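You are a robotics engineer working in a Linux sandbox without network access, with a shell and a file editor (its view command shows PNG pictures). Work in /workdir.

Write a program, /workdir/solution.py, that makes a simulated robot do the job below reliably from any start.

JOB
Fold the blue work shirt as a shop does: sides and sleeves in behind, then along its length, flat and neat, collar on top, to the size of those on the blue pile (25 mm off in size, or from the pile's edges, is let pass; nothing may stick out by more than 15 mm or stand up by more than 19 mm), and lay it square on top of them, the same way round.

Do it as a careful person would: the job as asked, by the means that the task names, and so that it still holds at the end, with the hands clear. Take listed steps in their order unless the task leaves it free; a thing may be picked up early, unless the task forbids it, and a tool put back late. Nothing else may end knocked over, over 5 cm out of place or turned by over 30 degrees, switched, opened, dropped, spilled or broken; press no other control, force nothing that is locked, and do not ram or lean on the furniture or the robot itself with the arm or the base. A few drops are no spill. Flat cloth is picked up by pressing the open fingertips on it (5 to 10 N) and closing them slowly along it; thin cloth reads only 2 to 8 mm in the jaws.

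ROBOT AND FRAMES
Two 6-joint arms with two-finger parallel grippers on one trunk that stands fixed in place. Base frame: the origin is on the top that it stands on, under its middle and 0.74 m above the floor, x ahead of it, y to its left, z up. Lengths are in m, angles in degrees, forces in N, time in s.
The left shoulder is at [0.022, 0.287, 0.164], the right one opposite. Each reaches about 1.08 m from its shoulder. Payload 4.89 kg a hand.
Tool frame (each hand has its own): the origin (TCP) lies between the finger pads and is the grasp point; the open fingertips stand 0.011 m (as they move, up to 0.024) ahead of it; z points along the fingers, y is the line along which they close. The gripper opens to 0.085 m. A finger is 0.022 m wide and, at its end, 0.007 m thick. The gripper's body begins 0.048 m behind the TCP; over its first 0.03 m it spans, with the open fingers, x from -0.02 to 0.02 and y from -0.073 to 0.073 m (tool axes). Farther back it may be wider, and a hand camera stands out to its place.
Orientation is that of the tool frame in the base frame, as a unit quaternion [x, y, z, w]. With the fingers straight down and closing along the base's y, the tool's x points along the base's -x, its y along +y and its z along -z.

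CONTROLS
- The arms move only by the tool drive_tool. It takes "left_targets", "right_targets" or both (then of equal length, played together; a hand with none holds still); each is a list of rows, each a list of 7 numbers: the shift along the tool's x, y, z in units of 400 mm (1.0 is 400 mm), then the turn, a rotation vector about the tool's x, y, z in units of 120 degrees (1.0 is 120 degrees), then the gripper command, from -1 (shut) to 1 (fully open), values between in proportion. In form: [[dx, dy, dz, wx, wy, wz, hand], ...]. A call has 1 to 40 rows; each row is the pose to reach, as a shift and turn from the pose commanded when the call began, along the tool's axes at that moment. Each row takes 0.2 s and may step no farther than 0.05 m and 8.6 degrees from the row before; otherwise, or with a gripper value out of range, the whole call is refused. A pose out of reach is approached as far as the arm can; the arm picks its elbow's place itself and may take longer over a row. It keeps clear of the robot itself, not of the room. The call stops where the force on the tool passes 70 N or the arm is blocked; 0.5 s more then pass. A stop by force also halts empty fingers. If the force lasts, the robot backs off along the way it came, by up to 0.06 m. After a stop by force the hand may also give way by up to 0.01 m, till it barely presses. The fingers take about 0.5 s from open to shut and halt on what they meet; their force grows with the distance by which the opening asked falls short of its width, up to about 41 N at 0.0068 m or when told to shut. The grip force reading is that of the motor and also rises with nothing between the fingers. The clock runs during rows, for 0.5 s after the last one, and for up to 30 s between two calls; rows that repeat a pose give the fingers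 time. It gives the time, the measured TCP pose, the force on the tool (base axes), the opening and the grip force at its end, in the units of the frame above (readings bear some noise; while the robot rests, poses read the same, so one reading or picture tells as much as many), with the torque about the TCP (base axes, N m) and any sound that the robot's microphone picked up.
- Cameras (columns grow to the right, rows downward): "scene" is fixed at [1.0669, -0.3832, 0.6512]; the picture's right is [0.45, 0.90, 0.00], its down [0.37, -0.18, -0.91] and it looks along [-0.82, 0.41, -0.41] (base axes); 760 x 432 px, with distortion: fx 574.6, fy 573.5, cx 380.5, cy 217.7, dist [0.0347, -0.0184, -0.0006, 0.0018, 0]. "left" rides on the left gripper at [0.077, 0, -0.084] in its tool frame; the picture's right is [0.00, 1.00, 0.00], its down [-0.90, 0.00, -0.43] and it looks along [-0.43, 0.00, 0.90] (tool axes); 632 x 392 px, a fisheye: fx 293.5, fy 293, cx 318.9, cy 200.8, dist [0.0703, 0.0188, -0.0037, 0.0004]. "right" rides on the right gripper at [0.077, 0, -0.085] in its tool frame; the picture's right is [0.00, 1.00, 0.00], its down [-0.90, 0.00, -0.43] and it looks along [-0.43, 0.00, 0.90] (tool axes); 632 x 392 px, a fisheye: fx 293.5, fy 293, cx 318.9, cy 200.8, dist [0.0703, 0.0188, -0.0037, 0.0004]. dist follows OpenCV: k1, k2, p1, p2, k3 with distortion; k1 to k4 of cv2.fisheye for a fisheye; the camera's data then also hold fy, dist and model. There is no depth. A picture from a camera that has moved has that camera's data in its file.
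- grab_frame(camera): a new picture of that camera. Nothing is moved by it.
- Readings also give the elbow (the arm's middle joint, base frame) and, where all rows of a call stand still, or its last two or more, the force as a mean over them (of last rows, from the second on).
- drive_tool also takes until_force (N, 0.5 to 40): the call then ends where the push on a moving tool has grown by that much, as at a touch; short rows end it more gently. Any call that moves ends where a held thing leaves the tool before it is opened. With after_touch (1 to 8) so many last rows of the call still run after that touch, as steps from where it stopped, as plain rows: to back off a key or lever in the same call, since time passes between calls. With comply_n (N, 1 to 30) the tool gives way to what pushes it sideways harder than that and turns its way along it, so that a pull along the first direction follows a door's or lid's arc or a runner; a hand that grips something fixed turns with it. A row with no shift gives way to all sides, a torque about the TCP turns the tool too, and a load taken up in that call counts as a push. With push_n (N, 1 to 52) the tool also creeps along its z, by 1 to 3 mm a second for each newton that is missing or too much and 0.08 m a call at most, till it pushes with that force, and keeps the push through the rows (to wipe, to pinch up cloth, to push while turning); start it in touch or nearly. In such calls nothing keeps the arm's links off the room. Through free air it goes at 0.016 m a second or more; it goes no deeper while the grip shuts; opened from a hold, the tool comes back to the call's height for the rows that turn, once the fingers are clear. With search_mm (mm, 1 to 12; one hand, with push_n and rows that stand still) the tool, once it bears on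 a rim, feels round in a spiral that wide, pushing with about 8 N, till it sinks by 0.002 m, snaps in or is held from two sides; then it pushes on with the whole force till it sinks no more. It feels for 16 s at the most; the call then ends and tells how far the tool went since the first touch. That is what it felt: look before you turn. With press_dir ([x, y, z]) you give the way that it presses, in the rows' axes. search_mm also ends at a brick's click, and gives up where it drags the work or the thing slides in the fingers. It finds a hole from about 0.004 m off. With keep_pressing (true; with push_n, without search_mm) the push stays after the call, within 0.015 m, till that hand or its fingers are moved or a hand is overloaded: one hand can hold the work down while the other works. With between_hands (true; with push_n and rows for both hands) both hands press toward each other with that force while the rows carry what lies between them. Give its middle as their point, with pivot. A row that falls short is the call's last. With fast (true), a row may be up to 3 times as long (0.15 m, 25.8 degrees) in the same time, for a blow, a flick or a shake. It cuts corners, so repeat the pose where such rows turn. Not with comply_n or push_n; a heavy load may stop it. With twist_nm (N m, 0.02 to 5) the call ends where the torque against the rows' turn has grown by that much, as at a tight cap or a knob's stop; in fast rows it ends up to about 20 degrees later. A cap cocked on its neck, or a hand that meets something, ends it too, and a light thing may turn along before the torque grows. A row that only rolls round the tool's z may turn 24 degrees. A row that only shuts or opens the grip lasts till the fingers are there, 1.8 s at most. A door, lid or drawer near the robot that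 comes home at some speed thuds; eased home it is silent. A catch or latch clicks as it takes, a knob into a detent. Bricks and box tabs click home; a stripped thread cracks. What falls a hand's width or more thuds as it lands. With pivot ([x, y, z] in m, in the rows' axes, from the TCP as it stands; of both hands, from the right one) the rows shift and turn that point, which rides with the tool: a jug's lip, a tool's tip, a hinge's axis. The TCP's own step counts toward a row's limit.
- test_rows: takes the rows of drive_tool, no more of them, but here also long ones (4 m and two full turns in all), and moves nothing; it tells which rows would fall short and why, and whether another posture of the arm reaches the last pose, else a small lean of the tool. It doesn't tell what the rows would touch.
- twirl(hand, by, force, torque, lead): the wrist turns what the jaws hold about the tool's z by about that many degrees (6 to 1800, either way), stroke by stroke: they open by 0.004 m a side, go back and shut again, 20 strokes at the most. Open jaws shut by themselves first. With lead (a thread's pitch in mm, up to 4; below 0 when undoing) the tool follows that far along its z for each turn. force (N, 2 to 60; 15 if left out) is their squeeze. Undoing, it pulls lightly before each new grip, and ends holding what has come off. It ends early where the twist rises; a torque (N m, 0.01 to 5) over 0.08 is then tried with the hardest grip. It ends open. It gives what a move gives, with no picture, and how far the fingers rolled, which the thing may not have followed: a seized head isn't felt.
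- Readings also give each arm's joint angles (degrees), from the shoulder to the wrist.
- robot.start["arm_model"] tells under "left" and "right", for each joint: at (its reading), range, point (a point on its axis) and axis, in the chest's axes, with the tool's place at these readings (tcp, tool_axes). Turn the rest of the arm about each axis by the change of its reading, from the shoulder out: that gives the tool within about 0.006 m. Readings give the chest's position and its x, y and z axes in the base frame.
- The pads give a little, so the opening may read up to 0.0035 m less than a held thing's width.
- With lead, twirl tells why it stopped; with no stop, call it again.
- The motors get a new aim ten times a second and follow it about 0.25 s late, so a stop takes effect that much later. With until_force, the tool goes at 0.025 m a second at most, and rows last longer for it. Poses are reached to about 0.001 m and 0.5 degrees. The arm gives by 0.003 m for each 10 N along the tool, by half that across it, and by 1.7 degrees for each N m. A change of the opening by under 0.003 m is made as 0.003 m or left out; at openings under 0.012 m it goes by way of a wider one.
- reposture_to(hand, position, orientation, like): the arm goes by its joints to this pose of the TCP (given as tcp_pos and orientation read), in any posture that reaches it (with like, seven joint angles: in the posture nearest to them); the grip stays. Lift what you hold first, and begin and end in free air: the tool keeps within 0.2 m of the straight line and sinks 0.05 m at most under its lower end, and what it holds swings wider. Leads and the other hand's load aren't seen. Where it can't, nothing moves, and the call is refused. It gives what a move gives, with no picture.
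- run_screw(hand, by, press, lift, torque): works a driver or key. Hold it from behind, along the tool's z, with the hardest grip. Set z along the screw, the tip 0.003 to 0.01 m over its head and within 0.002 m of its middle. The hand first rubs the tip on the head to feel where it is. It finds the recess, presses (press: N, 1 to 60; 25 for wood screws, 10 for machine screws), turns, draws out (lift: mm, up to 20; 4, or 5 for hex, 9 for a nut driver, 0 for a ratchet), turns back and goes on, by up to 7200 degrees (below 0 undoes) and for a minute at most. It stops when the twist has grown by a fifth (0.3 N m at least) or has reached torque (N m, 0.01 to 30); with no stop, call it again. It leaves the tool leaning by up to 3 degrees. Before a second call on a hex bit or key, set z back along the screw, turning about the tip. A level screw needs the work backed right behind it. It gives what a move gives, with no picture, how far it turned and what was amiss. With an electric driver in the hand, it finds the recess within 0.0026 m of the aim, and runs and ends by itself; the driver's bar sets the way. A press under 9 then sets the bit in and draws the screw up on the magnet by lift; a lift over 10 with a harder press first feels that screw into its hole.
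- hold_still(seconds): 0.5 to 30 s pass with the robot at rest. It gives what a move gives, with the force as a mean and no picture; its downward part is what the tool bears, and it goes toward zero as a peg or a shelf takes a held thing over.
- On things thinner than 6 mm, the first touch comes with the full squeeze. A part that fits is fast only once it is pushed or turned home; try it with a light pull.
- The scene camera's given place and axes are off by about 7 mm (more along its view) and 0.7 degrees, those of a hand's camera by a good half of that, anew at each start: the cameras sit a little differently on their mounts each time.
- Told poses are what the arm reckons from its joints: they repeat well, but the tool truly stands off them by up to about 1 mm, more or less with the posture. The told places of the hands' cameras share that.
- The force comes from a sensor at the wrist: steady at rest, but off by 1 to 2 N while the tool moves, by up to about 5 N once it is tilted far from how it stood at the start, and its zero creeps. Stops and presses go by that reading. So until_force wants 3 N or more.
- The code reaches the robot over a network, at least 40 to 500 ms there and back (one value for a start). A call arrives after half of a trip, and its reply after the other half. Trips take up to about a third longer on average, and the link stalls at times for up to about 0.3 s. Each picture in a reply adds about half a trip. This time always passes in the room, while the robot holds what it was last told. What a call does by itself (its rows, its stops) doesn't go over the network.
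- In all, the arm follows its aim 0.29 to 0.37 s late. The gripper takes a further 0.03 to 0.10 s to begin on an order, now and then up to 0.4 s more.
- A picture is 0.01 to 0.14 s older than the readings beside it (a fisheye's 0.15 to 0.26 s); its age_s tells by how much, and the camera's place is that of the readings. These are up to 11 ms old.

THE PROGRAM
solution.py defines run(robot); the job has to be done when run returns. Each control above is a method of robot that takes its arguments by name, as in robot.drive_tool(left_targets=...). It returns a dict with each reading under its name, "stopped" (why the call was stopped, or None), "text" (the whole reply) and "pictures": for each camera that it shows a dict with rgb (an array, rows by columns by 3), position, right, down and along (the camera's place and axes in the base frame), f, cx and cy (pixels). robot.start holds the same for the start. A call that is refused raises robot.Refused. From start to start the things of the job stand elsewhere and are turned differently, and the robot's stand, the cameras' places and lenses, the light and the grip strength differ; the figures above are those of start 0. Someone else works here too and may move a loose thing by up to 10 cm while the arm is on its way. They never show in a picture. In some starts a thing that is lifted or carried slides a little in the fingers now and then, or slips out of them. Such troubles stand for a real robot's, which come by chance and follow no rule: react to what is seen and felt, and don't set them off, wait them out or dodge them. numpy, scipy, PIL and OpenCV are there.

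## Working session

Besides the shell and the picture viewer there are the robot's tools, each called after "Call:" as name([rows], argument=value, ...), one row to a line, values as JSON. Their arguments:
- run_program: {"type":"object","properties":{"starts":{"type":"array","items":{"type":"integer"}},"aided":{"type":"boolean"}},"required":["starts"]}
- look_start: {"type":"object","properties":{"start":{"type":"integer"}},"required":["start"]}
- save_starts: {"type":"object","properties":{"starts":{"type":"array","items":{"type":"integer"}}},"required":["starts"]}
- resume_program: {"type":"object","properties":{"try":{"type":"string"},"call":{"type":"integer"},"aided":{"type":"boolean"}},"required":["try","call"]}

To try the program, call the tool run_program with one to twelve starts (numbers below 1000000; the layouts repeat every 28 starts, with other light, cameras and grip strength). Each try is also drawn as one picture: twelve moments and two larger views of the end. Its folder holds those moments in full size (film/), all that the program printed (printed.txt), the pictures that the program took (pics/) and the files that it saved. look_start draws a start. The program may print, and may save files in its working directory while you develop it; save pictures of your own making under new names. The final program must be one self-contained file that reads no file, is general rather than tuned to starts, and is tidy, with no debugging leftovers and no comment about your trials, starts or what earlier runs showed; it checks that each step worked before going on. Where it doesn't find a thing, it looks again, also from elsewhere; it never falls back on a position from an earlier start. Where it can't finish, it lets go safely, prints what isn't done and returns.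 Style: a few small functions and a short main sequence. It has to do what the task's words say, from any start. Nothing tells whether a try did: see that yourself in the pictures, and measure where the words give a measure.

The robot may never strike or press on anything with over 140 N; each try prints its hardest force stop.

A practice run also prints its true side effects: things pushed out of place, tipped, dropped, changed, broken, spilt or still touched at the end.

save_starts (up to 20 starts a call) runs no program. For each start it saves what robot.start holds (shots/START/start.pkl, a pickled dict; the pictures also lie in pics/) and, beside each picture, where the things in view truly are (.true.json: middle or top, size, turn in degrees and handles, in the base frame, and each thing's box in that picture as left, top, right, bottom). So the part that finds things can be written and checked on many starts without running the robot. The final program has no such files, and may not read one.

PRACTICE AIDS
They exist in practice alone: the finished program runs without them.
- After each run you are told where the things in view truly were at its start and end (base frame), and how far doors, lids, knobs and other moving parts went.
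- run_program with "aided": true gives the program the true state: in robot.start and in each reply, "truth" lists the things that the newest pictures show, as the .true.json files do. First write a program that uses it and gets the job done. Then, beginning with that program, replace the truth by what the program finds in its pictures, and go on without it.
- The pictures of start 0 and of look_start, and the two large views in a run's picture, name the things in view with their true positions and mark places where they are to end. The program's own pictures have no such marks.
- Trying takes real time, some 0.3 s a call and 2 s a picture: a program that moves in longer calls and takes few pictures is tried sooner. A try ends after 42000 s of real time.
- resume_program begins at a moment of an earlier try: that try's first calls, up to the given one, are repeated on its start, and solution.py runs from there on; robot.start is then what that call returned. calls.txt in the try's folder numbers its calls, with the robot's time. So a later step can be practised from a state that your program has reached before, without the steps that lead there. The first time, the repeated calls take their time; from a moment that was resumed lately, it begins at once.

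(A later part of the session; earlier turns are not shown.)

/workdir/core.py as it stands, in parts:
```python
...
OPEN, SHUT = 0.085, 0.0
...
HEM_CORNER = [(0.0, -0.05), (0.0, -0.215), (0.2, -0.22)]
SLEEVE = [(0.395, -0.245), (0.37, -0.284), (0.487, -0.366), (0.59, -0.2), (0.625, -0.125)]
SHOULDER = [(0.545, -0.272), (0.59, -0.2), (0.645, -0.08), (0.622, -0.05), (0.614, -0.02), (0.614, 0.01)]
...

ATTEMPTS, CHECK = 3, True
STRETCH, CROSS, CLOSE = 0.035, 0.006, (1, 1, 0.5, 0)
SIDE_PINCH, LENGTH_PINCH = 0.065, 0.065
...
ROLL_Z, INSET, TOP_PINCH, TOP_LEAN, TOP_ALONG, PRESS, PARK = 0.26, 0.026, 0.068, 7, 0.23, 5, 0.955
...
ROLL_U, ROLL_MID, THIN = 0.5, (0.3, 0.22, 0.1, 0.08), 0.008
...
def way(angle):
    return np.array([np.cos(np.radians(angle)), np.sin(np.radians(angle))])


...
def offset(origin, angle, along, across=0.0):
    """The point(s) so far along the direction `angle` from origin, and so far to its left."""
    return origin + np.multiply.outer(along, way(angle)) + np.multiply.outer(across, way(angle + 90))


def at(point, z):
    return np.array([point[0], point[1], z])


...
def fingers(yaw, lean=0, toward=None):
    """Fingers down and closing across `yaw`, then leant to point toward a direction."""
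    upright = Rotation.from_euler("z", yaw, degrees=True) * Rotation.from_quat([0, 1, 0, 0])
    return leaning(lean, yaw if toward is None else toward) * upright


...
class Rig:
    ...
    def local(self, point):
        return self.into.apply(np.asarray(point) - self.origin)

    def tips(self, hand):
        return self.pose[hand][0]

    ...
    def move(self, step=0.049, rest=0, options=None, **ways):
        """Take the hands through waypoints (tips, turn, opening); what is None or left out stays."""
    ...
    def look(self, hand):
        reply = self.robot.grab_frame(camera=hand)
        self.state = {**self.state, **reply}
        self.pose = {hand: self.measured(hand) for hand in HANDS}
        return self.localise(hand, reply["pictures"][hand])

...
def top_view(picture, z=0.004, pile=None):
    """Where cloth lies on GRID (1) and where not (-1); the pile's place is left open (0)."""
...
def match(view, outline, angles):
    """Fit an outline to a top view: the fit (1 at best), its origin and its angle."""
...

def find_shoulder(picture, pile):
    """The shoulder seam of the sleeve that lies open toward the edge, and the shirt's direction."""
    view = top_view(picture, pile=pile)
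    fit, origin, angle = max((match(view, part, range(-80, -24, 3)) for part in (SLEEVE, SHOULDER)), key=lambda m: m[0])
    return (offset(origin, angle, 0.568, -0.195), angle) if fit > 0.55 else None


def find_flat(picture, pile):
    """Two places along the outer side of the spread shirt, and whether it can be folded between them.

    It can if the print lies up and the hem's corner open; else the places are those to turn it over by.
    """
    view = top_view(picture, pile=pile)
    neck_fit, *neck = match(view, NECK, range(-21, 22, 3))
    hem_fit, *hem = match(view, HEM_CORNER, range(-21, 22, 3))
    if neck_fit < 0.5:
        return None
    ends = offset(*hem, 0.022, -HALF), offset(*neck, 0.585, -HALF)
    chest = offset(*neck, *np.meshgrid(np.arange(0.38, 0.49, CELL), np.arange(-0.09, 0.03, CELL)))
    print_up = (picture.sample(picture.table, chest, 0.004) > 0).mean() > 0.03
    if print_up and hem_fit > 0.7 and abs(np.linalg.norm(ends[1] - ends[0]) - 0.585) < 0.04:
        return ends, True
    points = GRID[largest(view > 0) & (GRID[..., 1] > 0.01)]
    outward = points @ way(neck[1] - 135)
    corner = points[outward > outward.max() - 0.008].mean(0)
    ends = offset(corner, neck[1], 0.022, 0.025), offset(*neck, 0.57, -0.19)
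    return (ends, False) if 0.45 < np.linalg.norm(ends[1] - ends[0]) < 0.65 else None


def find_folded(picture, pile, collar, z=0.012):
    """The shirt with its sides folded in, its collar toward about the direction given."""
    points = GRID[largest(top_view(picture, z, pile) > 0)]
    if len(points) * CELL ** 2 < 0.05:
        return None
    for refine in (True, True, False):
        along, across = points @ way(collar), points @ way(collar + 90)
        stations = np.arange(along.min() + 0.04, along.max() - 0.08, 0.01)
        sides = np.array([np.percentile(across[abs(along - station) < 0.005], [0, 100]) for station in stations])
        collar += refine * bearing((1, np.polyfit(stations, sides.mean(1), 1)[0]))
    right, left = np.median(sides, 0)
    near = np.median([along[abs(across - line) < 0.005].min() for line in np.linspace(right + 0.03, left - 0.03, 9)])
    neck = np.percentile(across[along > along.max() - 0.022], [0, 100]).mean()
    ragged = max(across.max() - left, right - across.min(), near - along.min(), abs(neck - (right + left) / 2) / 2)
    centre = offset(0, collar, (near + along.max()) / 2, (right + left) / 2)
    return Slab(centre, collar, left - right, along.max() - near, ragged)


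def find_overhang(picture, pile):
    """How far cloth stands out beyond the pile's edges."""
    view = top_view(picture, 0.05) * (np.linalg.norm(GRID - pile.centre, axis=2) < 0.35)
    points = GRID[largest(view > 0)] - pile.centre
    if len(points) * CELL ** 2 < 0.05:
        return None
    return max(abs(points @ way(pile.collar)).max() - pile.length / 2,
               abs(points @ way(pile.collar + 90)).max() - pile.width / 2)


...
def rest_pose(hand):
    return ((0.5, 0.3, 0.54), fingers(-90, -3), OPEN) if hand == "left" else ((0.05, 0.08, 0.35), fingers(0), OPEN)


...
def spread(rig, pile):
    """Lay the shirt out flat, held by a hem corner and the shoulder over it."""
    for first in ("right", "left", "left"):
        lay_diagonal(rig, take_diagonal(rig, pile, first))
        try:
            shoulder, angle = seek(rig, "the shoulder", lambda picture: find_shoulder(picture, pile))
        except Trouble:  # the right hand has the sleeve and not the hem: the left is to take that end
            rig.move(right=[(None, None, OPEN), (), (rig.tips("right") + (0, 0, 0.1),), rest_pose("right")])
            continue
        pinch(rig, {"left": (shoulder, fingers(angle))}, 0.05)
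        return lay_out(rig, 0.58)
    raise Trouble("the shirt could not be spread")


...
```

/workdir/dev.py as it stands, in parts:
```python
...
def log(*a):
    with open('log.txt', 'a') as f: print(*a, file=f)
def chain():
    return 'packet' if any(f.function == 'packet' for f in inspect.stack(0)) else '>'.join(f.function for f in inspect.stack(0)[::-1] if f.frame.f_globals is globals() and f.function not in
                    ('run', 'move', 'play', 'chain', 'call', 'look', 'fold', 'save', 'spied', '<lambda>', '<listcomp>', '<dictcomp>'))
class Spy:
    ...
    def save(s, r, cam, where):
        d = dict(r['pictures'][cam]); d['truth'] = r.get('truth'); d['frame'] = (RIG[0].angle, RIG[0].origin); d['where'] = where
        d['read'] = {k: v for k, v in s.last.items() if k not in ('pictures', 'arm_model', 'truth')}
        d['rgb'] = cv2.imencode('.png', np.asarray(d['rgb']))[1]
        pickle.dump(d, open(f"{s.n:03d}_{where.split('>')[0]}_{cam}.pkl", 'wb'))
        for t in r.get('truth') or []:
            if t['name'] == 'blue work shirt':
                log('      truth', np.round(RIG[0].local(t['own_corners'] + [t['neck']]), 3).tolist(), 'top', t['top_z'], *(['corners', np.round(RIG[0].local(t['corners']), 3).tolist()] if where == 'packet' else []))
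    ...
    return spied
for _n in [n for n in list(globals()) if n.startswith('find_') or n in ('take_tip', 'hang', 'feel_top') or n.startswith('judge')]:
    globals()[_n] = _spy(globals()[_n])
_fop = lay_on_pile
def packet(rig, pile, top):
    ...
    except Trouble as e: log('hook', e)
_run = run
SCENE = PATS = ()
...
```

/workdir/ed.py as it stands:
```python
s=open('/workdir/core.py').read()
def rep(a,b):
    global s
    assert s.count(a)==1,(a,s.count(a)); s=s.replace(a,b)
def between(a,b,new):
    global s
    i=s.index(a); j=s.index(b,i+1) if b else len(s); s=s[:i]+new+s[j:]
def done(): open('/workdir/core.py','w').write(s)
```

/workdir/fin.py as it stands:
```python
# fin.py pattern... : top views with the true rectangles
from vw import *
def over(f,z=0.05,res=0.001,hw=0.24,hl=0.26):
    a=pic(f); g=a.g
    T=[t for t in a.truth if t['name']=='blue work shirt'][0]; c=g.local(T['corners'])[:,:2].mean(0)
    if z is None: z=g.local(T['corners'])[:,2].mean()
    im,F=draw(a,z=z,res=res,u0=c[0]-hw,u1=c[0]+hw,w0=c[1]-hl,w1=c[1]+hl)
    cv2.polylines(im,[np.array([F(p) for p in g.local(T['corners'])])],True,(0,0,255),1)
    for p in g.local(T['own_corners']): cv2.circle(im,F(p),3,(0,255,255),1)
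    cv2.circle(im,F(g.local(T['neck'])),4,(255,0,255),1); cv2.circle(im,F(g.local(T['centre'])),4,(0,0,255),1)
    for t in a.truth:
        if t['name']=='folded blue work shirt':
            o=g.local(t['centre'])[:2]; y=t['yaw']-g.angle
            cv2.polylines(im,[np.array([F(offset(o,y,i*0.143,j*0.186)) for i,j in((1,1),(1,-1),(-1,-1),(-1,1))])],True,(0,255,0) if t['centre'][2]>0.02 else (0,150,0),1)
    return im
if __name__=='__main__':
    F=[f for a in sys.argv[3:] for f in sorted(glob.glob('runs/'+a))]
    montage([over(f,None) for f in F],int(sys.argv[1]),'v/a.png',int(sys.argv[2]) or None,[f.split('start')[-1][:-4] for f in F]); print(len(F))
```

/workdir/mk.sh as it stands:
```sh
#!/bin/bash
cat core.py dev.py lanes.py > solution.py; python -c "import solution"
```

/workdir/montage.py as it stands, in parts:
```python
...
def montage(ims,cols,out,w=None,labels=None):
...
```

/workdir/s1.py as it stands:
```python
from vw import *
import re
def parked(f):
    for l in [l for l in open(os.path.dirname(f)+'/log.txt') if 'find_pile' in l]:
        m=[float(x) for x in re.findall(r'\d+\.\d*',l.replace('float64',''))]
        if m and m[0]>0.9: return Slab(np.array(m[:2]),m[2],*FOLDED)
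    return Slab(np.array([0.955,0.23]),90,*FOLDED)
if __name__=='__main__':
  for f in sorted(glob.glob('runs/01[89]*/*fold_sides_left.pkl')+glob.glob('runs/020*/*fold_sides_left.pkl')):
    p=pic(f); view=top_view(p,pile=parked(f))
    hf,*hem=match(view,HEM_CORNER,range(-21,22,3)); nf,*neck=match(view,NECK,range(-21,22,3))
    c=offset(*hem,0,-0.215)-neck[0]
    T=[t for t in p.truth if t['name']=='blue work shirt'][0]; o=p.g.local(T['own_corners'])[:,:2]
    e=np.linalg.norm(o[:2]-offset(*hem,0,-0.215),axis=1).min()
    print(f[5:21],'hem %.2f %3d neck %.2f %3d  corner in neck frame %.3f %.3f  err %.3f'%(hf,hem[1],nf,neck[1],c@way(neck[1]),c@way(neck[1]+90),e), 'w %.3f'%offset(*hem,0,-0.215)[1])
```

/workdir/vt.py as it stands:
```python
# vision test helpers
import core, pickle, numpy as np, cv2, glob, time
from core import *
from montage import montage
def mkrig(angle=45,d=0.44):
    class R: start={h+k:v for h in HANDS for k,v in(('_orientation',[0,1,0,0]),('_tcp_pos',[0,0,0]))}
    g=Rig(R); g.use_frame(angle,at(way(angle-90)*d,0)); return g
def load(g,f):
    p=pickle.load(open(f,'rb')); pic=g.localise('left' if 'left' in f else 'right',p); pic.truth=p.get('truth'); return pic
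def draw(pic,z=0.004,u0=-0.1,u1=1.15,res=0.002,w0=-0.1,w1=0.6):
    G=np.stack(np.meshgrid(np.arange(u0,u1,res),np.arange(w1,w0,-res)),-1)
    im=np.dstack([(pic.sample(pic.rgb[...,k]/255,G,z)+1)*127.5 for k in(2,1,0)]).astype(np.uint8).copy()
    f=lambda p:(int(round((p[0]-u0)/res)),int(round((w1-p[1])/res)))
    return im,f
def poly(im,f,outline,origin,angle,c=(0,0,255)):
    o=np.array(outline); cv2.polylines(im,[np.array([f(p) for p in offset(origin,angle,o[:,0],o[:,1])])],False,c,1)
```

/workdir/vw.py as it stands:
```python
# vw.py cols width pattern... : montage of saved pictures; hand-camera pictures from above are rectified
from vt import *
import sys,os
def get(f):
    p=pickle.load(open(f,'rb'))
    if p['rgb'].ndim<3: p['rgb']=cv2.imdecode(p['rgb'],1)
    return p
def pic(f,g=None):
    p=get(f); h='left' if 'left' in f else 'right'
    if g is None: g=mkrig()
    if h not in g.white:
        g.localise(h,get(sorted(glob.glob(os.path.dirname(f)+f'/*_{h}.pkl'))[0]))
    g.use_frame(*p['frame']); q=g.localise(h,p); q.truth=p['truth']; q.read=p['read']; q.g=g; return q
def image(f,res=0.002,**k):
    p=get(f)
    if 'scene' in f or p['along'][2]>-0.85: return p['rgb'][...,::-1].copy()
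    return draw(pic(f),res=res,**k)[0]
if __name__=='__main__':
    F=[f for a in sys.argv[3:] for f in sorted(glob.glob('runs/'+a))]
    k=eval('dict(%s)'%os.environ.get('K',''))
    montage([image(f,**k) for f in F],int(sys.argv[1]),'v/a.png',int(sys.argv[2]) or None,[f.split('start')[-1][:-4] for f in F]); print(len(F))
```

```bash
cd /workdir && cat > e.py <<'E'
from ed import *
rep('for first in ("right", "left", "left"):','for first in FIRSTS:')
rep("ATTEMPTS, CHECK = 3, True\n",'ATTEMPTS, CHECK, FIRSTS = 3, True, ("right", "left", "left")\n')
done()
s=open('dev.py').read()
i=s.index('_fop = lay_on_pile'); j=s.index('_run = run')
s=s[:i]+'''_fop, _pat, _ff = lay_on_pile, pat_flat, find_flat
def shot(rig, note):
    log('  --', note); q = rig.robot.r.grab_frame(camera='scene'); rig.robot.n += 1; rig.robot.save(q, 'scene', 'packet')
def packet(rig, pile, top):
    rig.move(rest=1, left=[(at(pile.centre + (0, -0.03), 0.42), fingers(-90, -15), OPEN)]); rig.look('left')
    u = min(pile.centre[0] - 0.3, 0.2)
    rig.move(rest=1, right=[((u, pile.centre[1], 0.2), fingers(0, 60), OPEN), ((u, pile.centre[1], 0.095),)]); rig.look('right')
    rig.move(right=[(rig.tips('right') + (-0.03, 0, 0.08),), rest_pose('right')])
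def pat_flat(rig, pile, top):
    shot(rig, 'before pats'); _pat(rig, pile, top)
    try: packet(rig, pile, top)
    except Trouble as e: log('hook', e)
def find_flat(picture, pile):
    global FORCE_FLIP, HEM_CORNER
    keep = HEM_CORNER
    if FORCE_FLIP: FORCE_FLIP -= 1; HEM_CORNER = [(0, 0), (0.1, 0), (0, 0.0001)]
    out = _ff(picture, pile); HEM_CORNER = keep
    return out
FORCE_FLIP = 0
'''+s[j:]
s=s.replace("'fold', 'save',","'fold', 'save', 'find_flat',")
open('dev.py','w').write(s)
E
python e.py
cat > lanes.py <<'E'
COMMON = dict(SCENE=(), ATTEMPTS=1, CHECK=False)
LANES = {
    196: dict(),
    197: dict(ROLL_U=0.46, ROLL_MID=(0.25, 0.2, 0.09, 0.08)),
    198: dict(ROLL_U=0.53, ROLL_Z=0.24),
    199: dict(TOP_ALONG=0.245, ROLL_MID=(0.2, 0.22, 0.06, 0.08)),
    202: dict(FORCE_FLIP=1),
    207: dict(FIRSTS=('left', 'left', 'left')),
}
E
./mk.sh && K="ROLL_U=0.53,ROLL_Z=0.24,FIRSTS=('left',)" python mock.py 6 11 | cut -c1-150; cat > sm.py <<'E'
# sm.py run_prefix : short summary of logs
import sys,glob,re
for d in sorted(glob.glob('runs/'+sys.argv[1]+'*')):
    try: L=open(d+'/log.txt').read().split('\n')
    except: continue
    o=[];top=''
    for l in L:
        l=l.replace('np.float64','').replace('array','')
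        m=re.search(r'truth.* top ([\d.]+)',l)
        if m: top=m[1]
        n=lambda k=3:' '.join('%.*f'%(k,float(x)) for x in re.findall(r'-?\d+\.\d*(?:e-?\d+)?',l))
        if l.startswith('    take_tip'): o.append('tip '+n(2))
        elif 'find_shoulder' in l: o.append('sh '+('None' if 'None' in l else n(2)))
        elif 'find_flat' in l: o.append('flat '+('None' if 'None' in l else 'True' if 'True' in l else 'False'))
        elif 'find_folded' in l: o.append('\n   F '+n()+' top '+top)
        elif 'find_overhang' in l: o.append('over '+n()+' top '+top)
        elif '>pinch t' in l and re.search(r'w0\.0[01]',l) and ('length' in l or 'lay_on' in l): o.append('jaw '+' '.join(re.findall(r'w(0\.0[01]\d*)',l)))
        elif 'packet False' in l and 'left' in l: o.append('(pre-pat top %s)'%top)
        elif 'stopped' in l and 'as was asked' not in l: o.append('STOP '+l[:50]+l[l.index('stopped'):][:80])
        elif 'Error' in l or l.startswith('hook'): o.append(l)
    w=[x for l in L for x in re.findall(r'wall (\d+)',l)]
    print(d[5:],'wall',w[-1] if w else '',' | '.join(o))
E
```

```text
NEAR fold:722>spread:595>lay_out:602>carry:428 {'pole right': (0.015, 21)} of 22
NEAR fold:722>spread:595>lay_out:603>release:423 {'pole right': (0.018, 3)} of 21
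NEAR fold:724>fold_length:649>follow:630 {'pole left': (0.014, 36)} of 37
NEAR fold:724>fold_length:650>release:423 {'pole left': (0.016, 1)} of 21
start 6 calls 77 time 247 {'survey': 4, 'seek_pile>seek': 2, 'fold>slide_pile': 38, 'fold>spread': 77, 'fold>take_fold_line': 7, 'fold>fold_sides': 18
start 11 calls 77 time 248 {'survey': 4, 'seek_pile>seek': 2, 'fold>slide_pile': 38, 'fold>spread': 77, 'fold>take_fold_line': 7, 'fold>fold_sides': 1
```

Call:
run_program(starts=[196,197,198,199,202,207], aided=true)

```text
start 196: the program ran to its end; ended at 286 s after 103 calls; force stops 0; side effects: none; picture: runs/021_start196/film.png
truly, at the start (base frame, m): blue work shirt middle [0.219, 0.003, 0.045], its own corners (two of the hem, then the upper outer ends) [[0.213, -0.007, 0.055], [0.303, -0.017, 0.001], [0.234, -0.018, 0.001], [0.263, 0.121, 0.001]], the middle of its top edge [0.237, 0.037, 0.004], 13% lying open; folded blue work shirt middle [0.539, 0.302, 0.029], turned 58.0 degrees; folded blue work shirt middle [0.537, 0.306, 0.009], turned 55.0 degrees
truly, at the end (base frame, m): blue work shirt middle [0.551, 0.307, 0.05], its own corners (two of the hem, then the upper outer ends) [[0.377, 0.273, 0.044], [0.55, 0.422, 0.041], [0.484, 0.389, 0.045], [0.477, 0.36, 0.05]], the middle of its top edge [0.422, 0.446, 0.041], 33% lying open

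start 197: the program ran to its end; ended at 126 s after 55 calls; force stops 0; side effects: work shirt is still touched; picture: runs/021_start197/film.png
truly, at the start (base frame, m): blue work shirt middle [0.283, -0.019, 0.045], its own corners (two of the hem, then the upper outer ends) [[0.275, -0.028, 0.055], [0.361, -0.056, 0.002], [0.294, -0.044, 0.001], [0.35, 0.087, 0.001]], the middle of its top edge [0.307, 0.011, 0.004], 13% lying open; folded blue work shirt middle [0.622, 0.302, 0.029], turned 55.0 degrees; folded blue work shirt middle [0.618, 0.304, 0.009], turned 53.0 degrees
truly, at the end (base frame, m): blue work shirt middle [0.372, 0.187, 0.016], its own corners (two of the hem, then the upper outer ends) [[0.039, 0.027, 0.002], [0.383, 0.229, 0.037], [0.578, 0.124, 0.019], [0.413, 0.208, 0.028]], the middle of its top edge [0.485, 0.219, 0.01], 27% lying open
Not done: the flat shirt was not found

start 198: the program ran to its end; ended at 269 s after 97 calls; force stops 0; side effects: none; picture: runs/021_start198/film.png
truly, at the start (base frame, m): blue work shirt middle [0.339, -0.027, 0.045], its own corners (two of the hem, then the upper outer ends) [[0.329, -0.034, 0.055], [0.408, -0.079, 0.002], [0.345, -0.053, 0.001], [0.427, 0.063, 0.001]], the middle of its top edge [0.369, -0.003, 0.004], 13% lying open; folded blue work shirt middle [0.718, 0.412, 0.029], turned 41.0 degrees
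truly, at the end (base frame, m): blue work shirt middle [0.728, 0.402, 0.05], its own corners (two of the hem, then the upper outer ends) [[0.568, 0.414, 0.041], [0.755, 0.516, 0.044], [0.635, 0.411, 0.06], [0.676, 0.476, 0.04]], the middle of its top edge [0.618, 0.564, 0.041], 30% lying open

start 199: the program ran to its end; ended at 272 s after 100 calls; force stops 0; side effects: none; picture: runs/021_start199/film.png
truly, at the start (base frame, m): blue work shirt middle [0.331, -0.038, 0.045], its own corners (two of the hem, then the upper outer ends) [[0.327, -0.049, 0.055], [0.417, -0.049, 0.002], [0.349, -0.058, 0.001], [0.363, 0.084, 0.001]], the middle of its top edge [0.345, -0.002, 0.004], 13% lying open; folded blue work shirt middle [0.59, 0.256, 0.029], turned 48.0 degrees; folded blue work shirt middle [0.59, 0.263, 0.009], turned 45.0 degrees
truly, at the end (base frame, m): blue work shirt middle [0.62, 0.257, 0.051], its own corners (two of the hem, then the upper outer ends) [[0.465, 0.237, 0.041], [0.632, 0.324, 0.041], [0.575, 0.338, 0.05], [0.516, 0.291, 0.04]], the middle of its top edge [0.506, 0.39, 0.041], 29% lying open

start 202: the program ran to its end; ended at 320 s after 113 calls; force stops 0; side effects: none; picture: runs/021_start202/film.png
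truly, at the start (base frame, m): blue work shirt middle [0.365, 0.058, 0.045], its own corners (two of the hem, then the upper outer ends) [[0.362, 0.046, 0.055], [0.452, 0.054, 0.001], [0.385, 0.039, 0.001], [0.385, 0.182, 0.001]], the middle of its top edge [0.376, 0.095, 0.004], 13% lying open; folded blue work shirt middle [0.667, 0.428, 0.029], turned 47.0 degrees; folded blue work shirt middle [0.667, 0.437, 0.009], turned 44.0 degrees
truly, at the end (base frame, m): blue work shirt middle [0.679, 0.428, 0.05], its own corners (two of the hem, then the upper outer ends) [[0.497, 0.421, 0.048], [0.672, 0.544, 0.043], [0.629, 0.508, 0.058], [0.588, 0.459, 0.049]], the middle of its top edge [0.575, 0.59, 0.041], 32% lying open

start 207: the program ran to its end; ended at 137 s after 60 calls; force stops 0; side effects: none; picture: runs/021_start207/film.png
truly, at the start (base frame, m): blue work shirt middle [0.354, -0.043, 0.045], its own corners (two of the hem, then the upper outer ends) [[0.345, -0.051, 0.055], [0.426, -0.092, 0.002], [0.361, -0.069, 0.001], [0.436, 0.052, 0.001]], the middle of its top edge [0.383, -0.018, 0.004], 13% lying open; folded blue work shirt middle [0.726, 0.349, 0.029], turned 53.0 degrees; folded blue work shirt middle [0.722, 0.352, 0.009], turned 50.0 degrees
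truly, at the end (base frame, m): blue work shirt middle [0.459, 0.14, 0.004], its own corners (two of the hem, then the upper outer ends) [[0.807, 0.084, -0.1], [0.479, -0.253, -0.019], [0.111, 0.14, 0.021], [0.537, 0.348, 0.001]], the middle of its top edge [0.415, 0.244, 0.006], 63% lying open
Not done: the flat shirt was not found
```

```bash
cd /workdir; python sm.py 021; cat > pk2.py <<'E'
from fin import *
F=[]
for r in sys.argv[1:]:
  for d in sorted(glob.glob(f'runs/{r}')):
    G=lambda p:sorted(glob.glob(f'{d}/*{p}.pkl'))
    A=G('folded_left')
    if G('packet_left'): F+=[A[-2],A[-1],G('packet_left')[-1],G('slide_pile_left')[-1],G('packet_right')[-1]]
ims=[over(f,None,0.0013,0.21,0.23) if 'left' in f else cv2.resize(image(f)[60:300,120:510][::-1,::-1],(430,400)) for f in F]
montage([cv2.resize(i,(323,354) if 'left' in f else (480,354)) for i,f in zip(ims,F)],5,'v/b.png',None,[f.split('start')[-1][:-4] for f in F])
E
python pk2.py '021*'; K="u0=-0.1,u1=1.0,res=0.0024" python vw.py 4 0 '021_start197/*spread_left*' '021_start197/*take_fold*left*' '021_start207/*spread_left*' '021_start207/*take_fold*left*'  '021_start202/*take_fold*left*'
```

```text
021_start196 wall 3757 tip 0.50 | tip 0.76 | sh 0.60 0.11 | flat True | 
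   F 0.440 0.177 -1.178 0.288 0.673 0.009 top 0.028 | jaw 0.0081 0.0081 | 
   F 0.213 0.176 -1.907 0.308 0.361 0.007 top 0.041 | STOP 60 turn_packet t 175.4 wall 2671 | l [0.179, 0.325stopped in row 3 (left hand): the held thing left the tool; the commanded pose i | 
   F 0.200 0.240 88.966 0.311 0.362 0.010 top 0.041 | jaw 0.0126 0.0081 | (pre-pat top 0.083) | over 0.034 top 0.077
021_start197 wall 1819 tip 0.59 | tip 0.70 | sh 0.60 0.18 | flat None | flat None | flat None
021_start198 wall 3289 tip 0.49 | tip 0.72 | sh 0.53 0.11 | flat True | 
   F 0.441 0.177 -0.354 0.273 0.672 0.013 top 0.033 | jaw 0.0089 0.0067 | 
   F 0.206 0.176 -2.309 0.292 0.364 0.010 top 0.038 | 
   F 0.194 0.244 89.700 0.285 0.364 0.014 top 0.037 | jaw 0.0119 0.0105 | (pre-pat top 0.083) | over 0.028 top 0.076
021_start199 wall 3284 tip 0.49 | tip 0.74 | sh 0.56 0.08 | flat True | 
   F 0.447 0.177 -0.657 0.275 0.677 0.008 top 0.025 | jaw 0.0076 0.0072 | 
   F 0.205 0.175 -3.087 0.295 0.361 0.007 top 0.041 | 
   F 0.191 0.220 92.318 0.285 0.362 0.006 top 0.043 | jaw 0.0056 0.0088 | jaw 0.0088 | jaw 0.0144 0.0088 | (pre-pat top 0.09) | over 0.040 top 0.079
021_start202 wall 3830 tip 0.58 | tip 0.72 | sh 0.56 0.08 | flat False | flat False | flat True | 
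   F 0.444 0.182 -0.361 0.285 0.666 0.013 top 0.032 | jaw 0.0061 0.0084 | 
   F 0.211 0.176 -1.323 0.311 0.356 0.014 top 0.042 | 
   F 0.207 0.230 88.383 0.299 0.358 0.014 top 0.042 | jaw 0.0095 0.0084 | (pre-pat top 0.081) | over 0.028 top 0.072
021_start207 wall 1931 tip 0.55 | tip 0.71 | tip 0.71 | sh 0.57 0.12 | flat None | flat None | flat None
17
```

View /workdir/v/b.png

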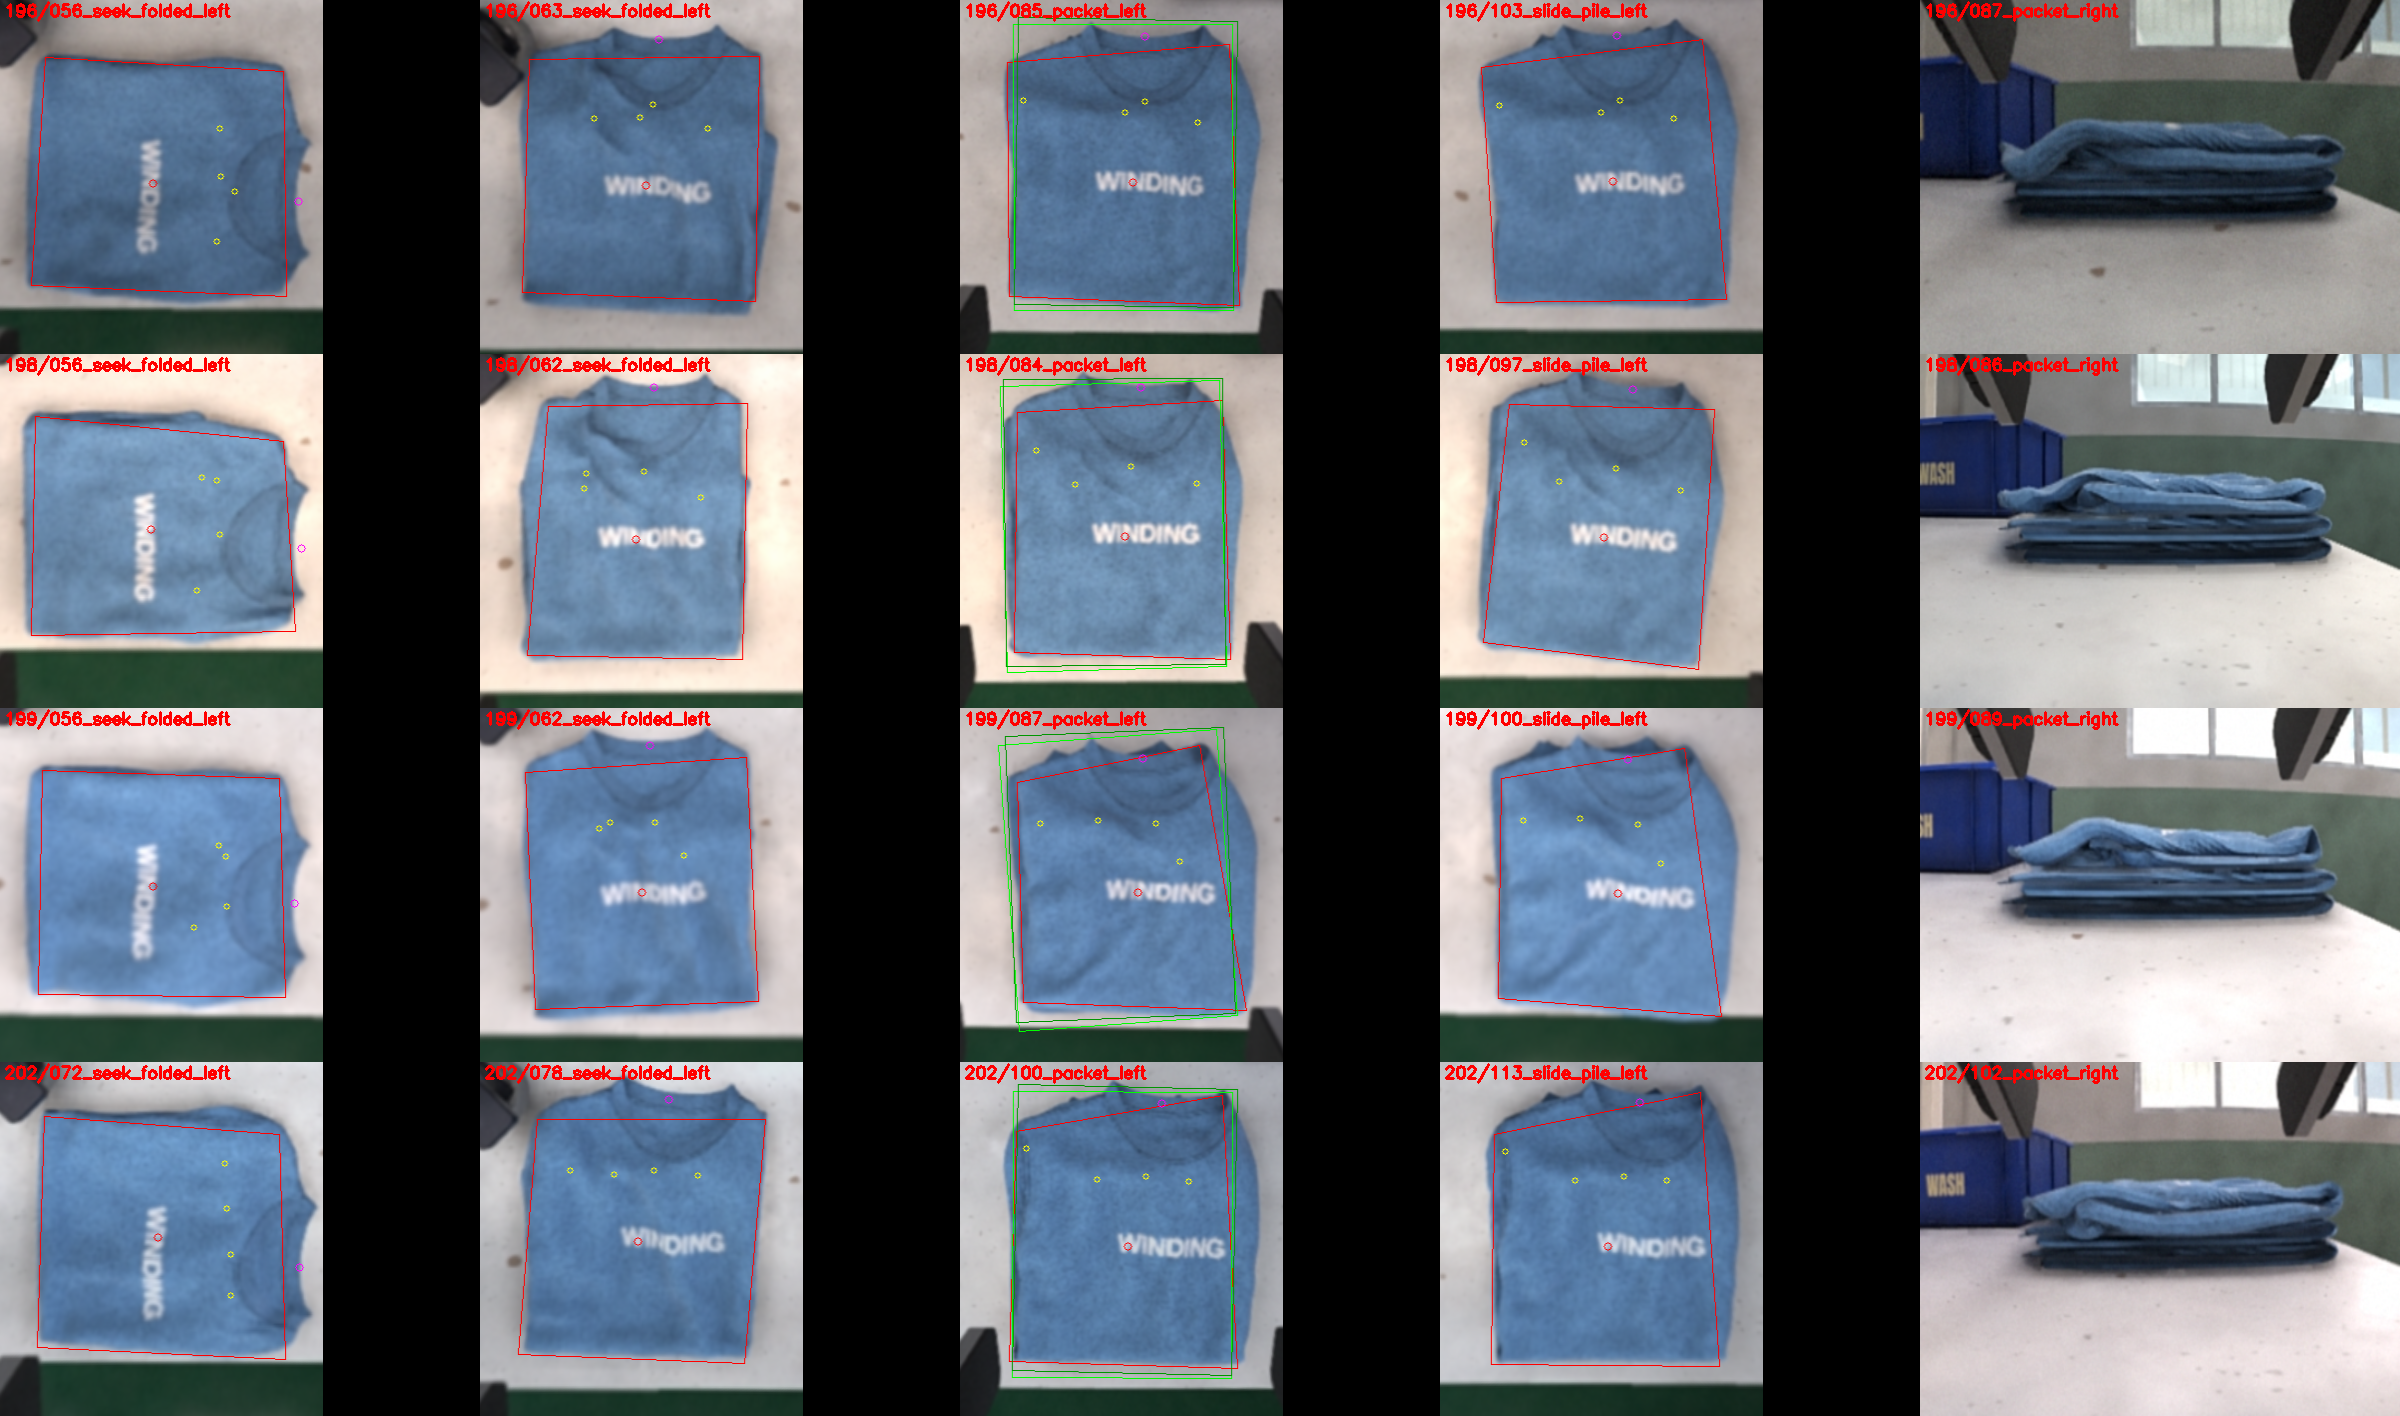

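View /workdir/v/a.png

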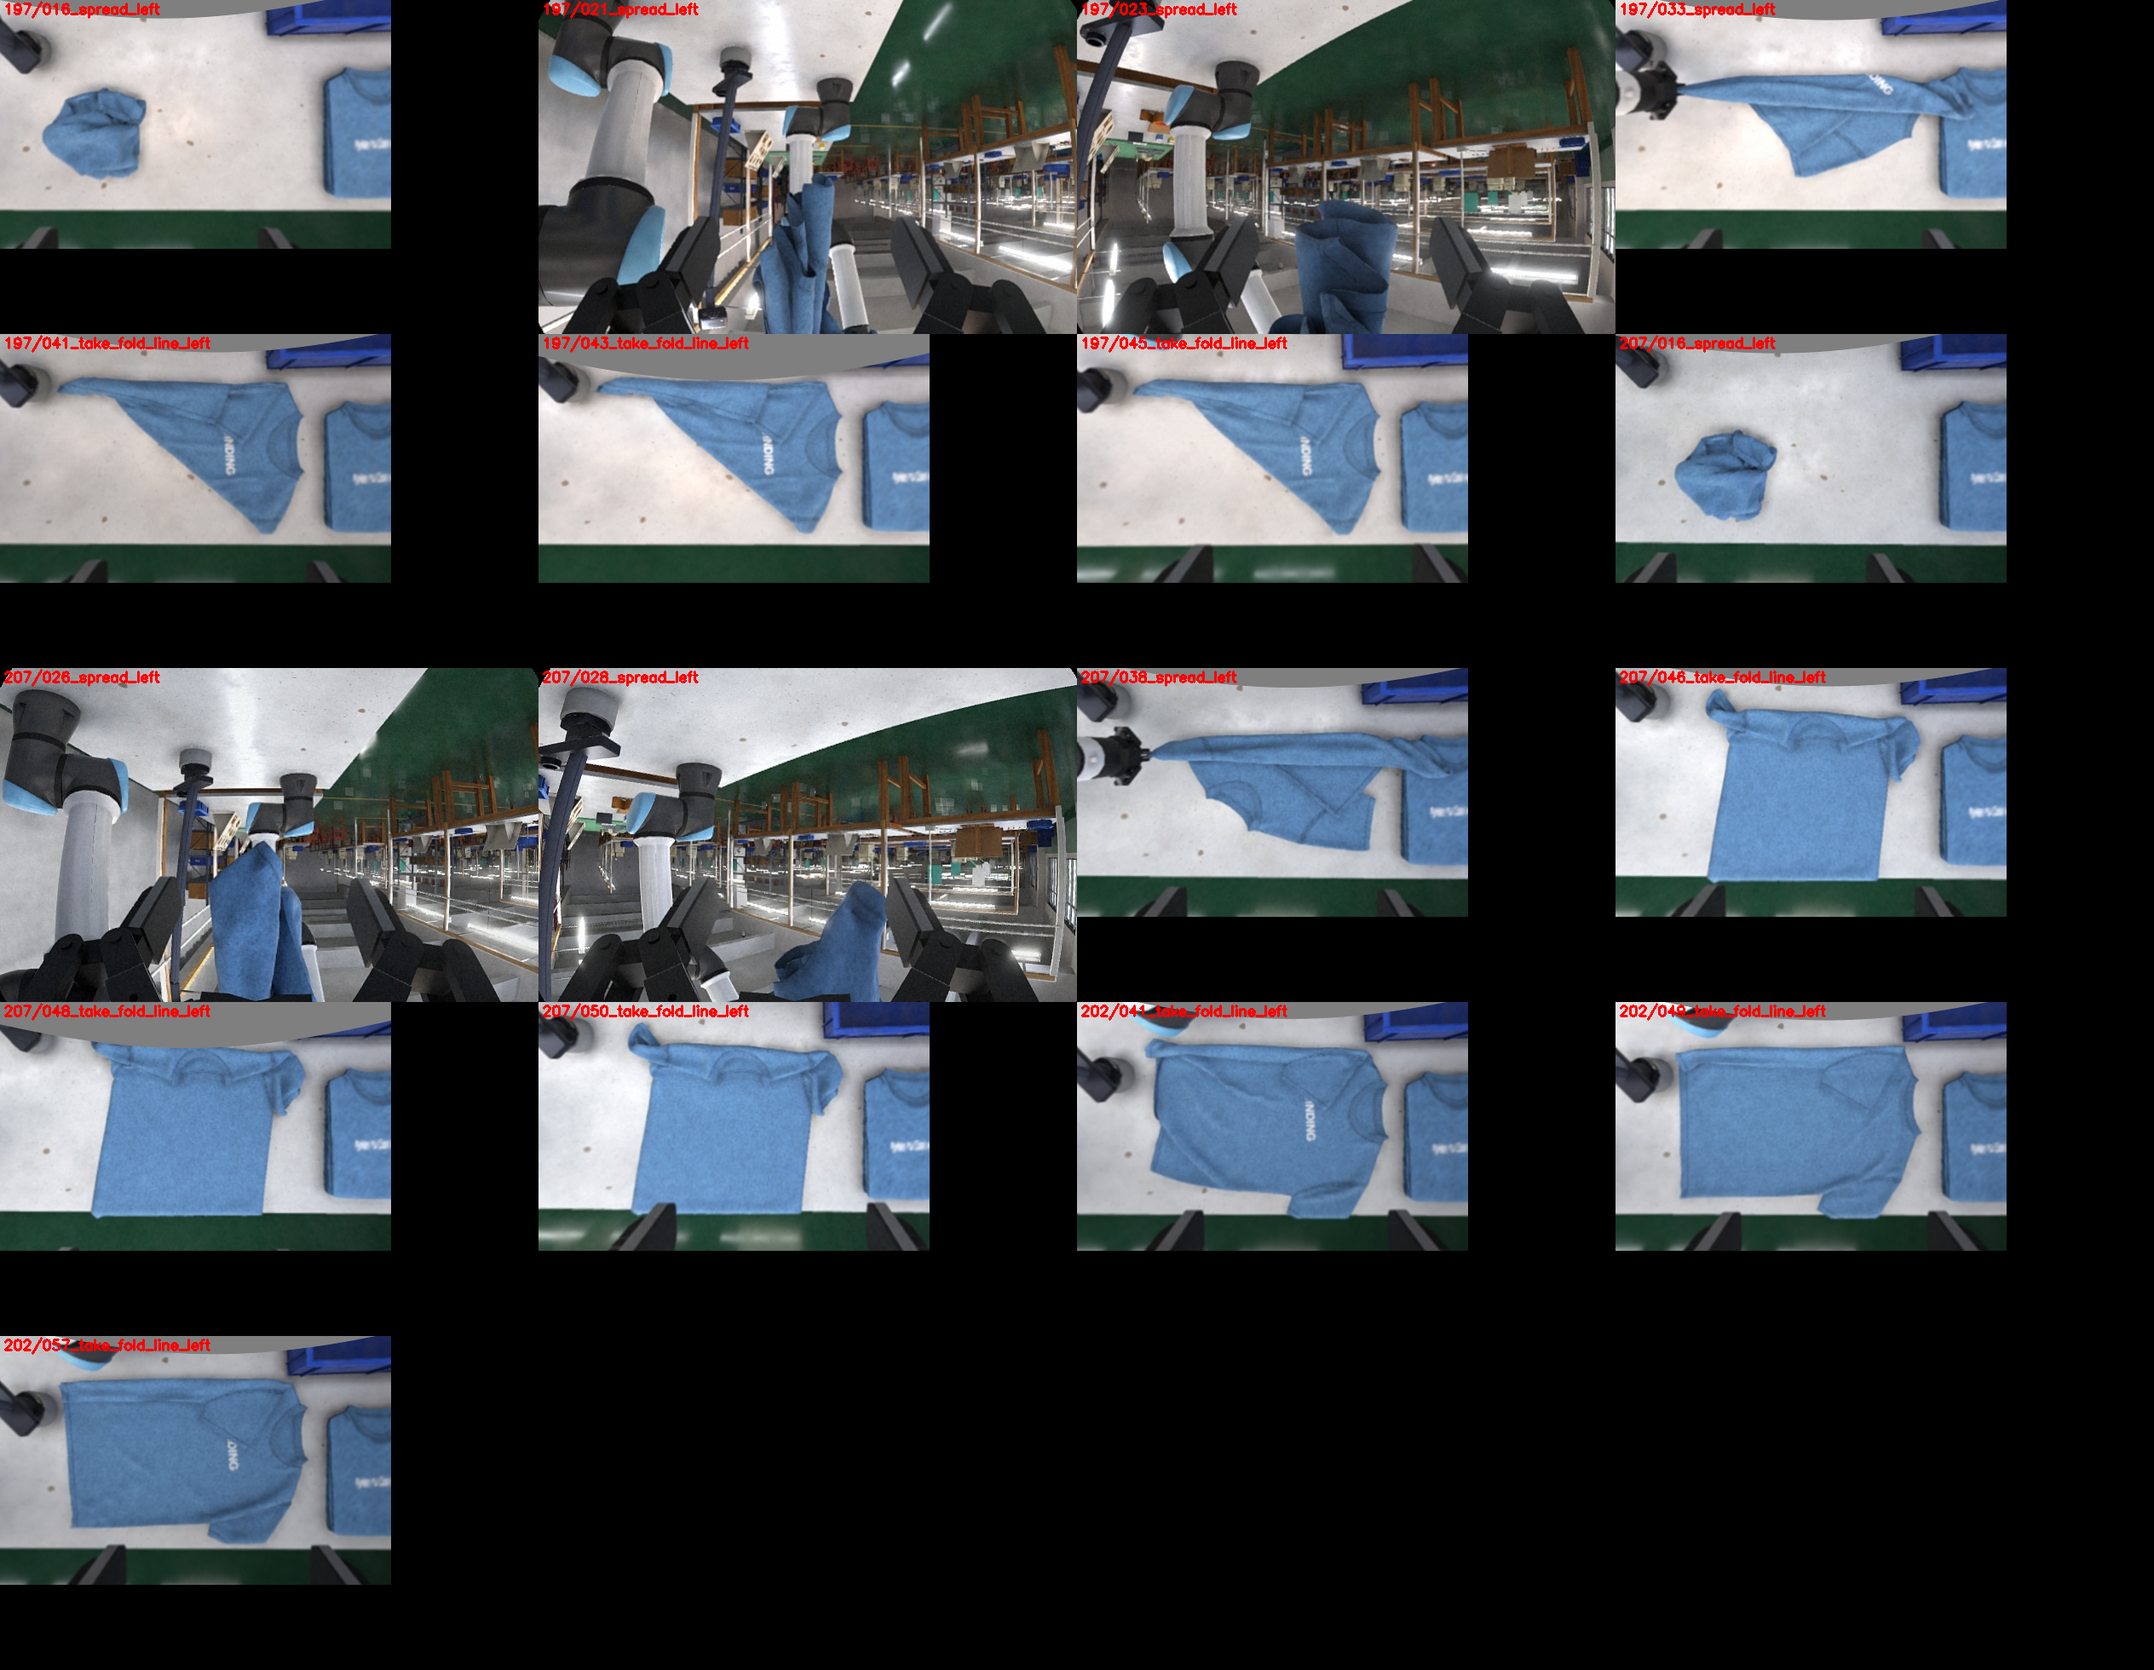

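```bash
cd /workdir && cat > s2.py <<'E'
from s1 import *
BOTH=SLEEVE[:4]+SHOULDER[2:]
def mirror(o): return [(a,-b) for a,b in o[::-1]]
for d in sorted(glob.glob('runs/019*')+glob.glob('runs/02*')+glob.glob('runs/017*')):
    F=[f for f in sorted(glob.glob(d+'/*spread_left.pkl')) if get(f)['where'].endswith('spread>seek')]
    for f in F[:1]:
        p=pic(f); view=top_view(p,pile=parked(f))
        a=[match(view,o,range(-80,-24,3)) for o in(SLEEVE,SHOULDER,BOTH)]
        b=[match(view,mirror(o),range(-156,-99,3)) for o in(SLEEVE,SHOULDER,BOTH)]
        print(f[5:21],*['%.2f/%d'%(m[0],m[2]) for m in a],'  mirror',*['%.2f'%m[0] for m in b],np.round(offset(*max(a,key=lambda m:m[0])[1:],0.568,-0.195),2))
E
python s2.py; python - <<'E'
import sys; sys.path.insert(0,'/workdir')
from s1 import *
for d in sorted(glob.glob('runs/019*')+glob.glob('runs/02*')):
    F=sorted(glob.glob(d+'/*folded_left.pkl'))
    if F:
        p=pic(F[0]); r=find_folded(p,parked(F[0]),0); T=[t for t in p.truth if t['name']=='blue work shirt'][0]
        n=(p.g.local(T['neck'])[:2]-r.centre)@way(r.collar+90); print(d[5:],'outer %.3f inner %.3f'%(r.width/2+n,r.width/2-n),end=' ; ')
E
```

```text
017_start85/028_ 0.62/-62 0.66/-59 0.56/-62   mirror 0.60 0.66 0.52 [0.58 0.29]
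017_start86/028_ 0.78/-50 0.70/-50 0.69/-50   mirror 0.54 0.67 0.52 [0.54 0.06]
017_start87/029_ 0.77/-47 0.72/-47 0.67/-47   mirror 0.55 0.71 0.53 [0.54 0.09]
017_start88/028_ 0.74/-50 0.75/-50 0.64/-50   mirror 0.53 0.67 0.52 [0.56 0.11]
017_start91/028_ 0.81/-53 0.69/-53 0.67/-53   mirror 0.53 0.67 0.51 [0.52 0.09]
017_start95/028_ 0.82/-53 0.67/-53 0.68/-53   mirror 0.54 0.69 0.51 [0.51 0.08]
019_start140/029 0.78/-47 0.71/-47 0.65/-47   mirror 0.53 0.67 0.50 [0.56 0.12]
019_start146/028 0.78/-47 0.71/-47 0.64/-47   mirror 0.54 0.68 0.51 [0.54 0.1 ]
019_start148/028 0.76/-47 0.67/-44 0.64/-47   mirror 0.52 0.69 0.49 [0.57 0.11]
019_start149/028 0.73/-44 0.66/-41 0.63/-41   mirror 0.50 0.70 0.47 [0.57 0.1 ]
019_start150/029 0.75/-47 0.67/-47 0.65/-47   mirror 0.53 0.67 0.51 [0.54 0.11]
019_start153/028 0.73/-47 0.70/-44 0.63/-44   mirror 0.54 0.69 0.51 [0.57 0.14]
020_start168/029 0.69/-47 0.70/-44 0.59/-47   mirror 0.53 0.71 0.51 [0.59 0.12]
020_start169/029 0.71/-59 0.70/-59 0.63/-59   mirror 0.54 0.69 0.52 [0.5  0.18]
020_start174/028 0.71/-53 0.73/-50 0.63/-53   mirror 0.46 0.69 0.45 [0.57 0.12]
020_start176/028 0.79/-50 0.68/-47 0.67/-50   mirror 0.53 0.71 0.52 [0.54 0.08]
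020_start178/029 0.79/-53 0.74/-53 0.66/-53   mirror 0.52 0.71 0.50 [0.52 0.04]
020_start179/038 0.75/-53 0.68/-50 0.62/-53   mirror 0.52 0.69 0.50 [0.53 0.05]
021_start196/033 0.76/-44 0.69/-47 0.64/-44   mirror 0.54 0.69 0.51 [0.6  0.11]
021_start197/033 0.71/-41 0.74/-38 0.60/-41   mirror 0.51 0.64 0.41 [0.6  0.18]
021_start198/033 0.82/-50 0.69/-50 0.69/-50   mirror 0.55 0.68 0.52 [0.53 0.11]
021_start199/033 0.76/-47 0.73/-50 0.65/-50   mirror 0.53 0.70 0.50 [0.56 0.08]
021_start202/033 0.75/-47 0.65/-53 0.64/-47   mirror 0.52 0.69 0.51 [0.56 0.08]
021_start207/038 0.53/-71 0.73/-71 0.52/-71   mirror 0.73 0.70 0.63 [0.57 0.12]
019_start140 outer 0.140 inner 0.145 ; 019_start146 outer 0.124 inner 0.160 ; 019_start148 outer 0.124 inner 0.164 ; 019_start149 outer 0.139 inner 0.151 ; 019_start150 outer 0.121 inner 0.147 ; 019_start153 outer 0.149 inner 0.133 ; 020_start168 outer 0.134 inner 0.141 ; 020_start169 outer 0.117 inner 0.153 ; 020_start176 outer 0.109 inner 0.160 ; 020_start178 outer 0.119 inner 0.158 ; 021_start196 outer 0.121 inner 0.166 ; 021_start198 outer 0.109 inner 0.164 ; 021_start199 outer 0.112 inner 0.163 ; 021_start202 outer 0.103 inner 0.182 ; 
```

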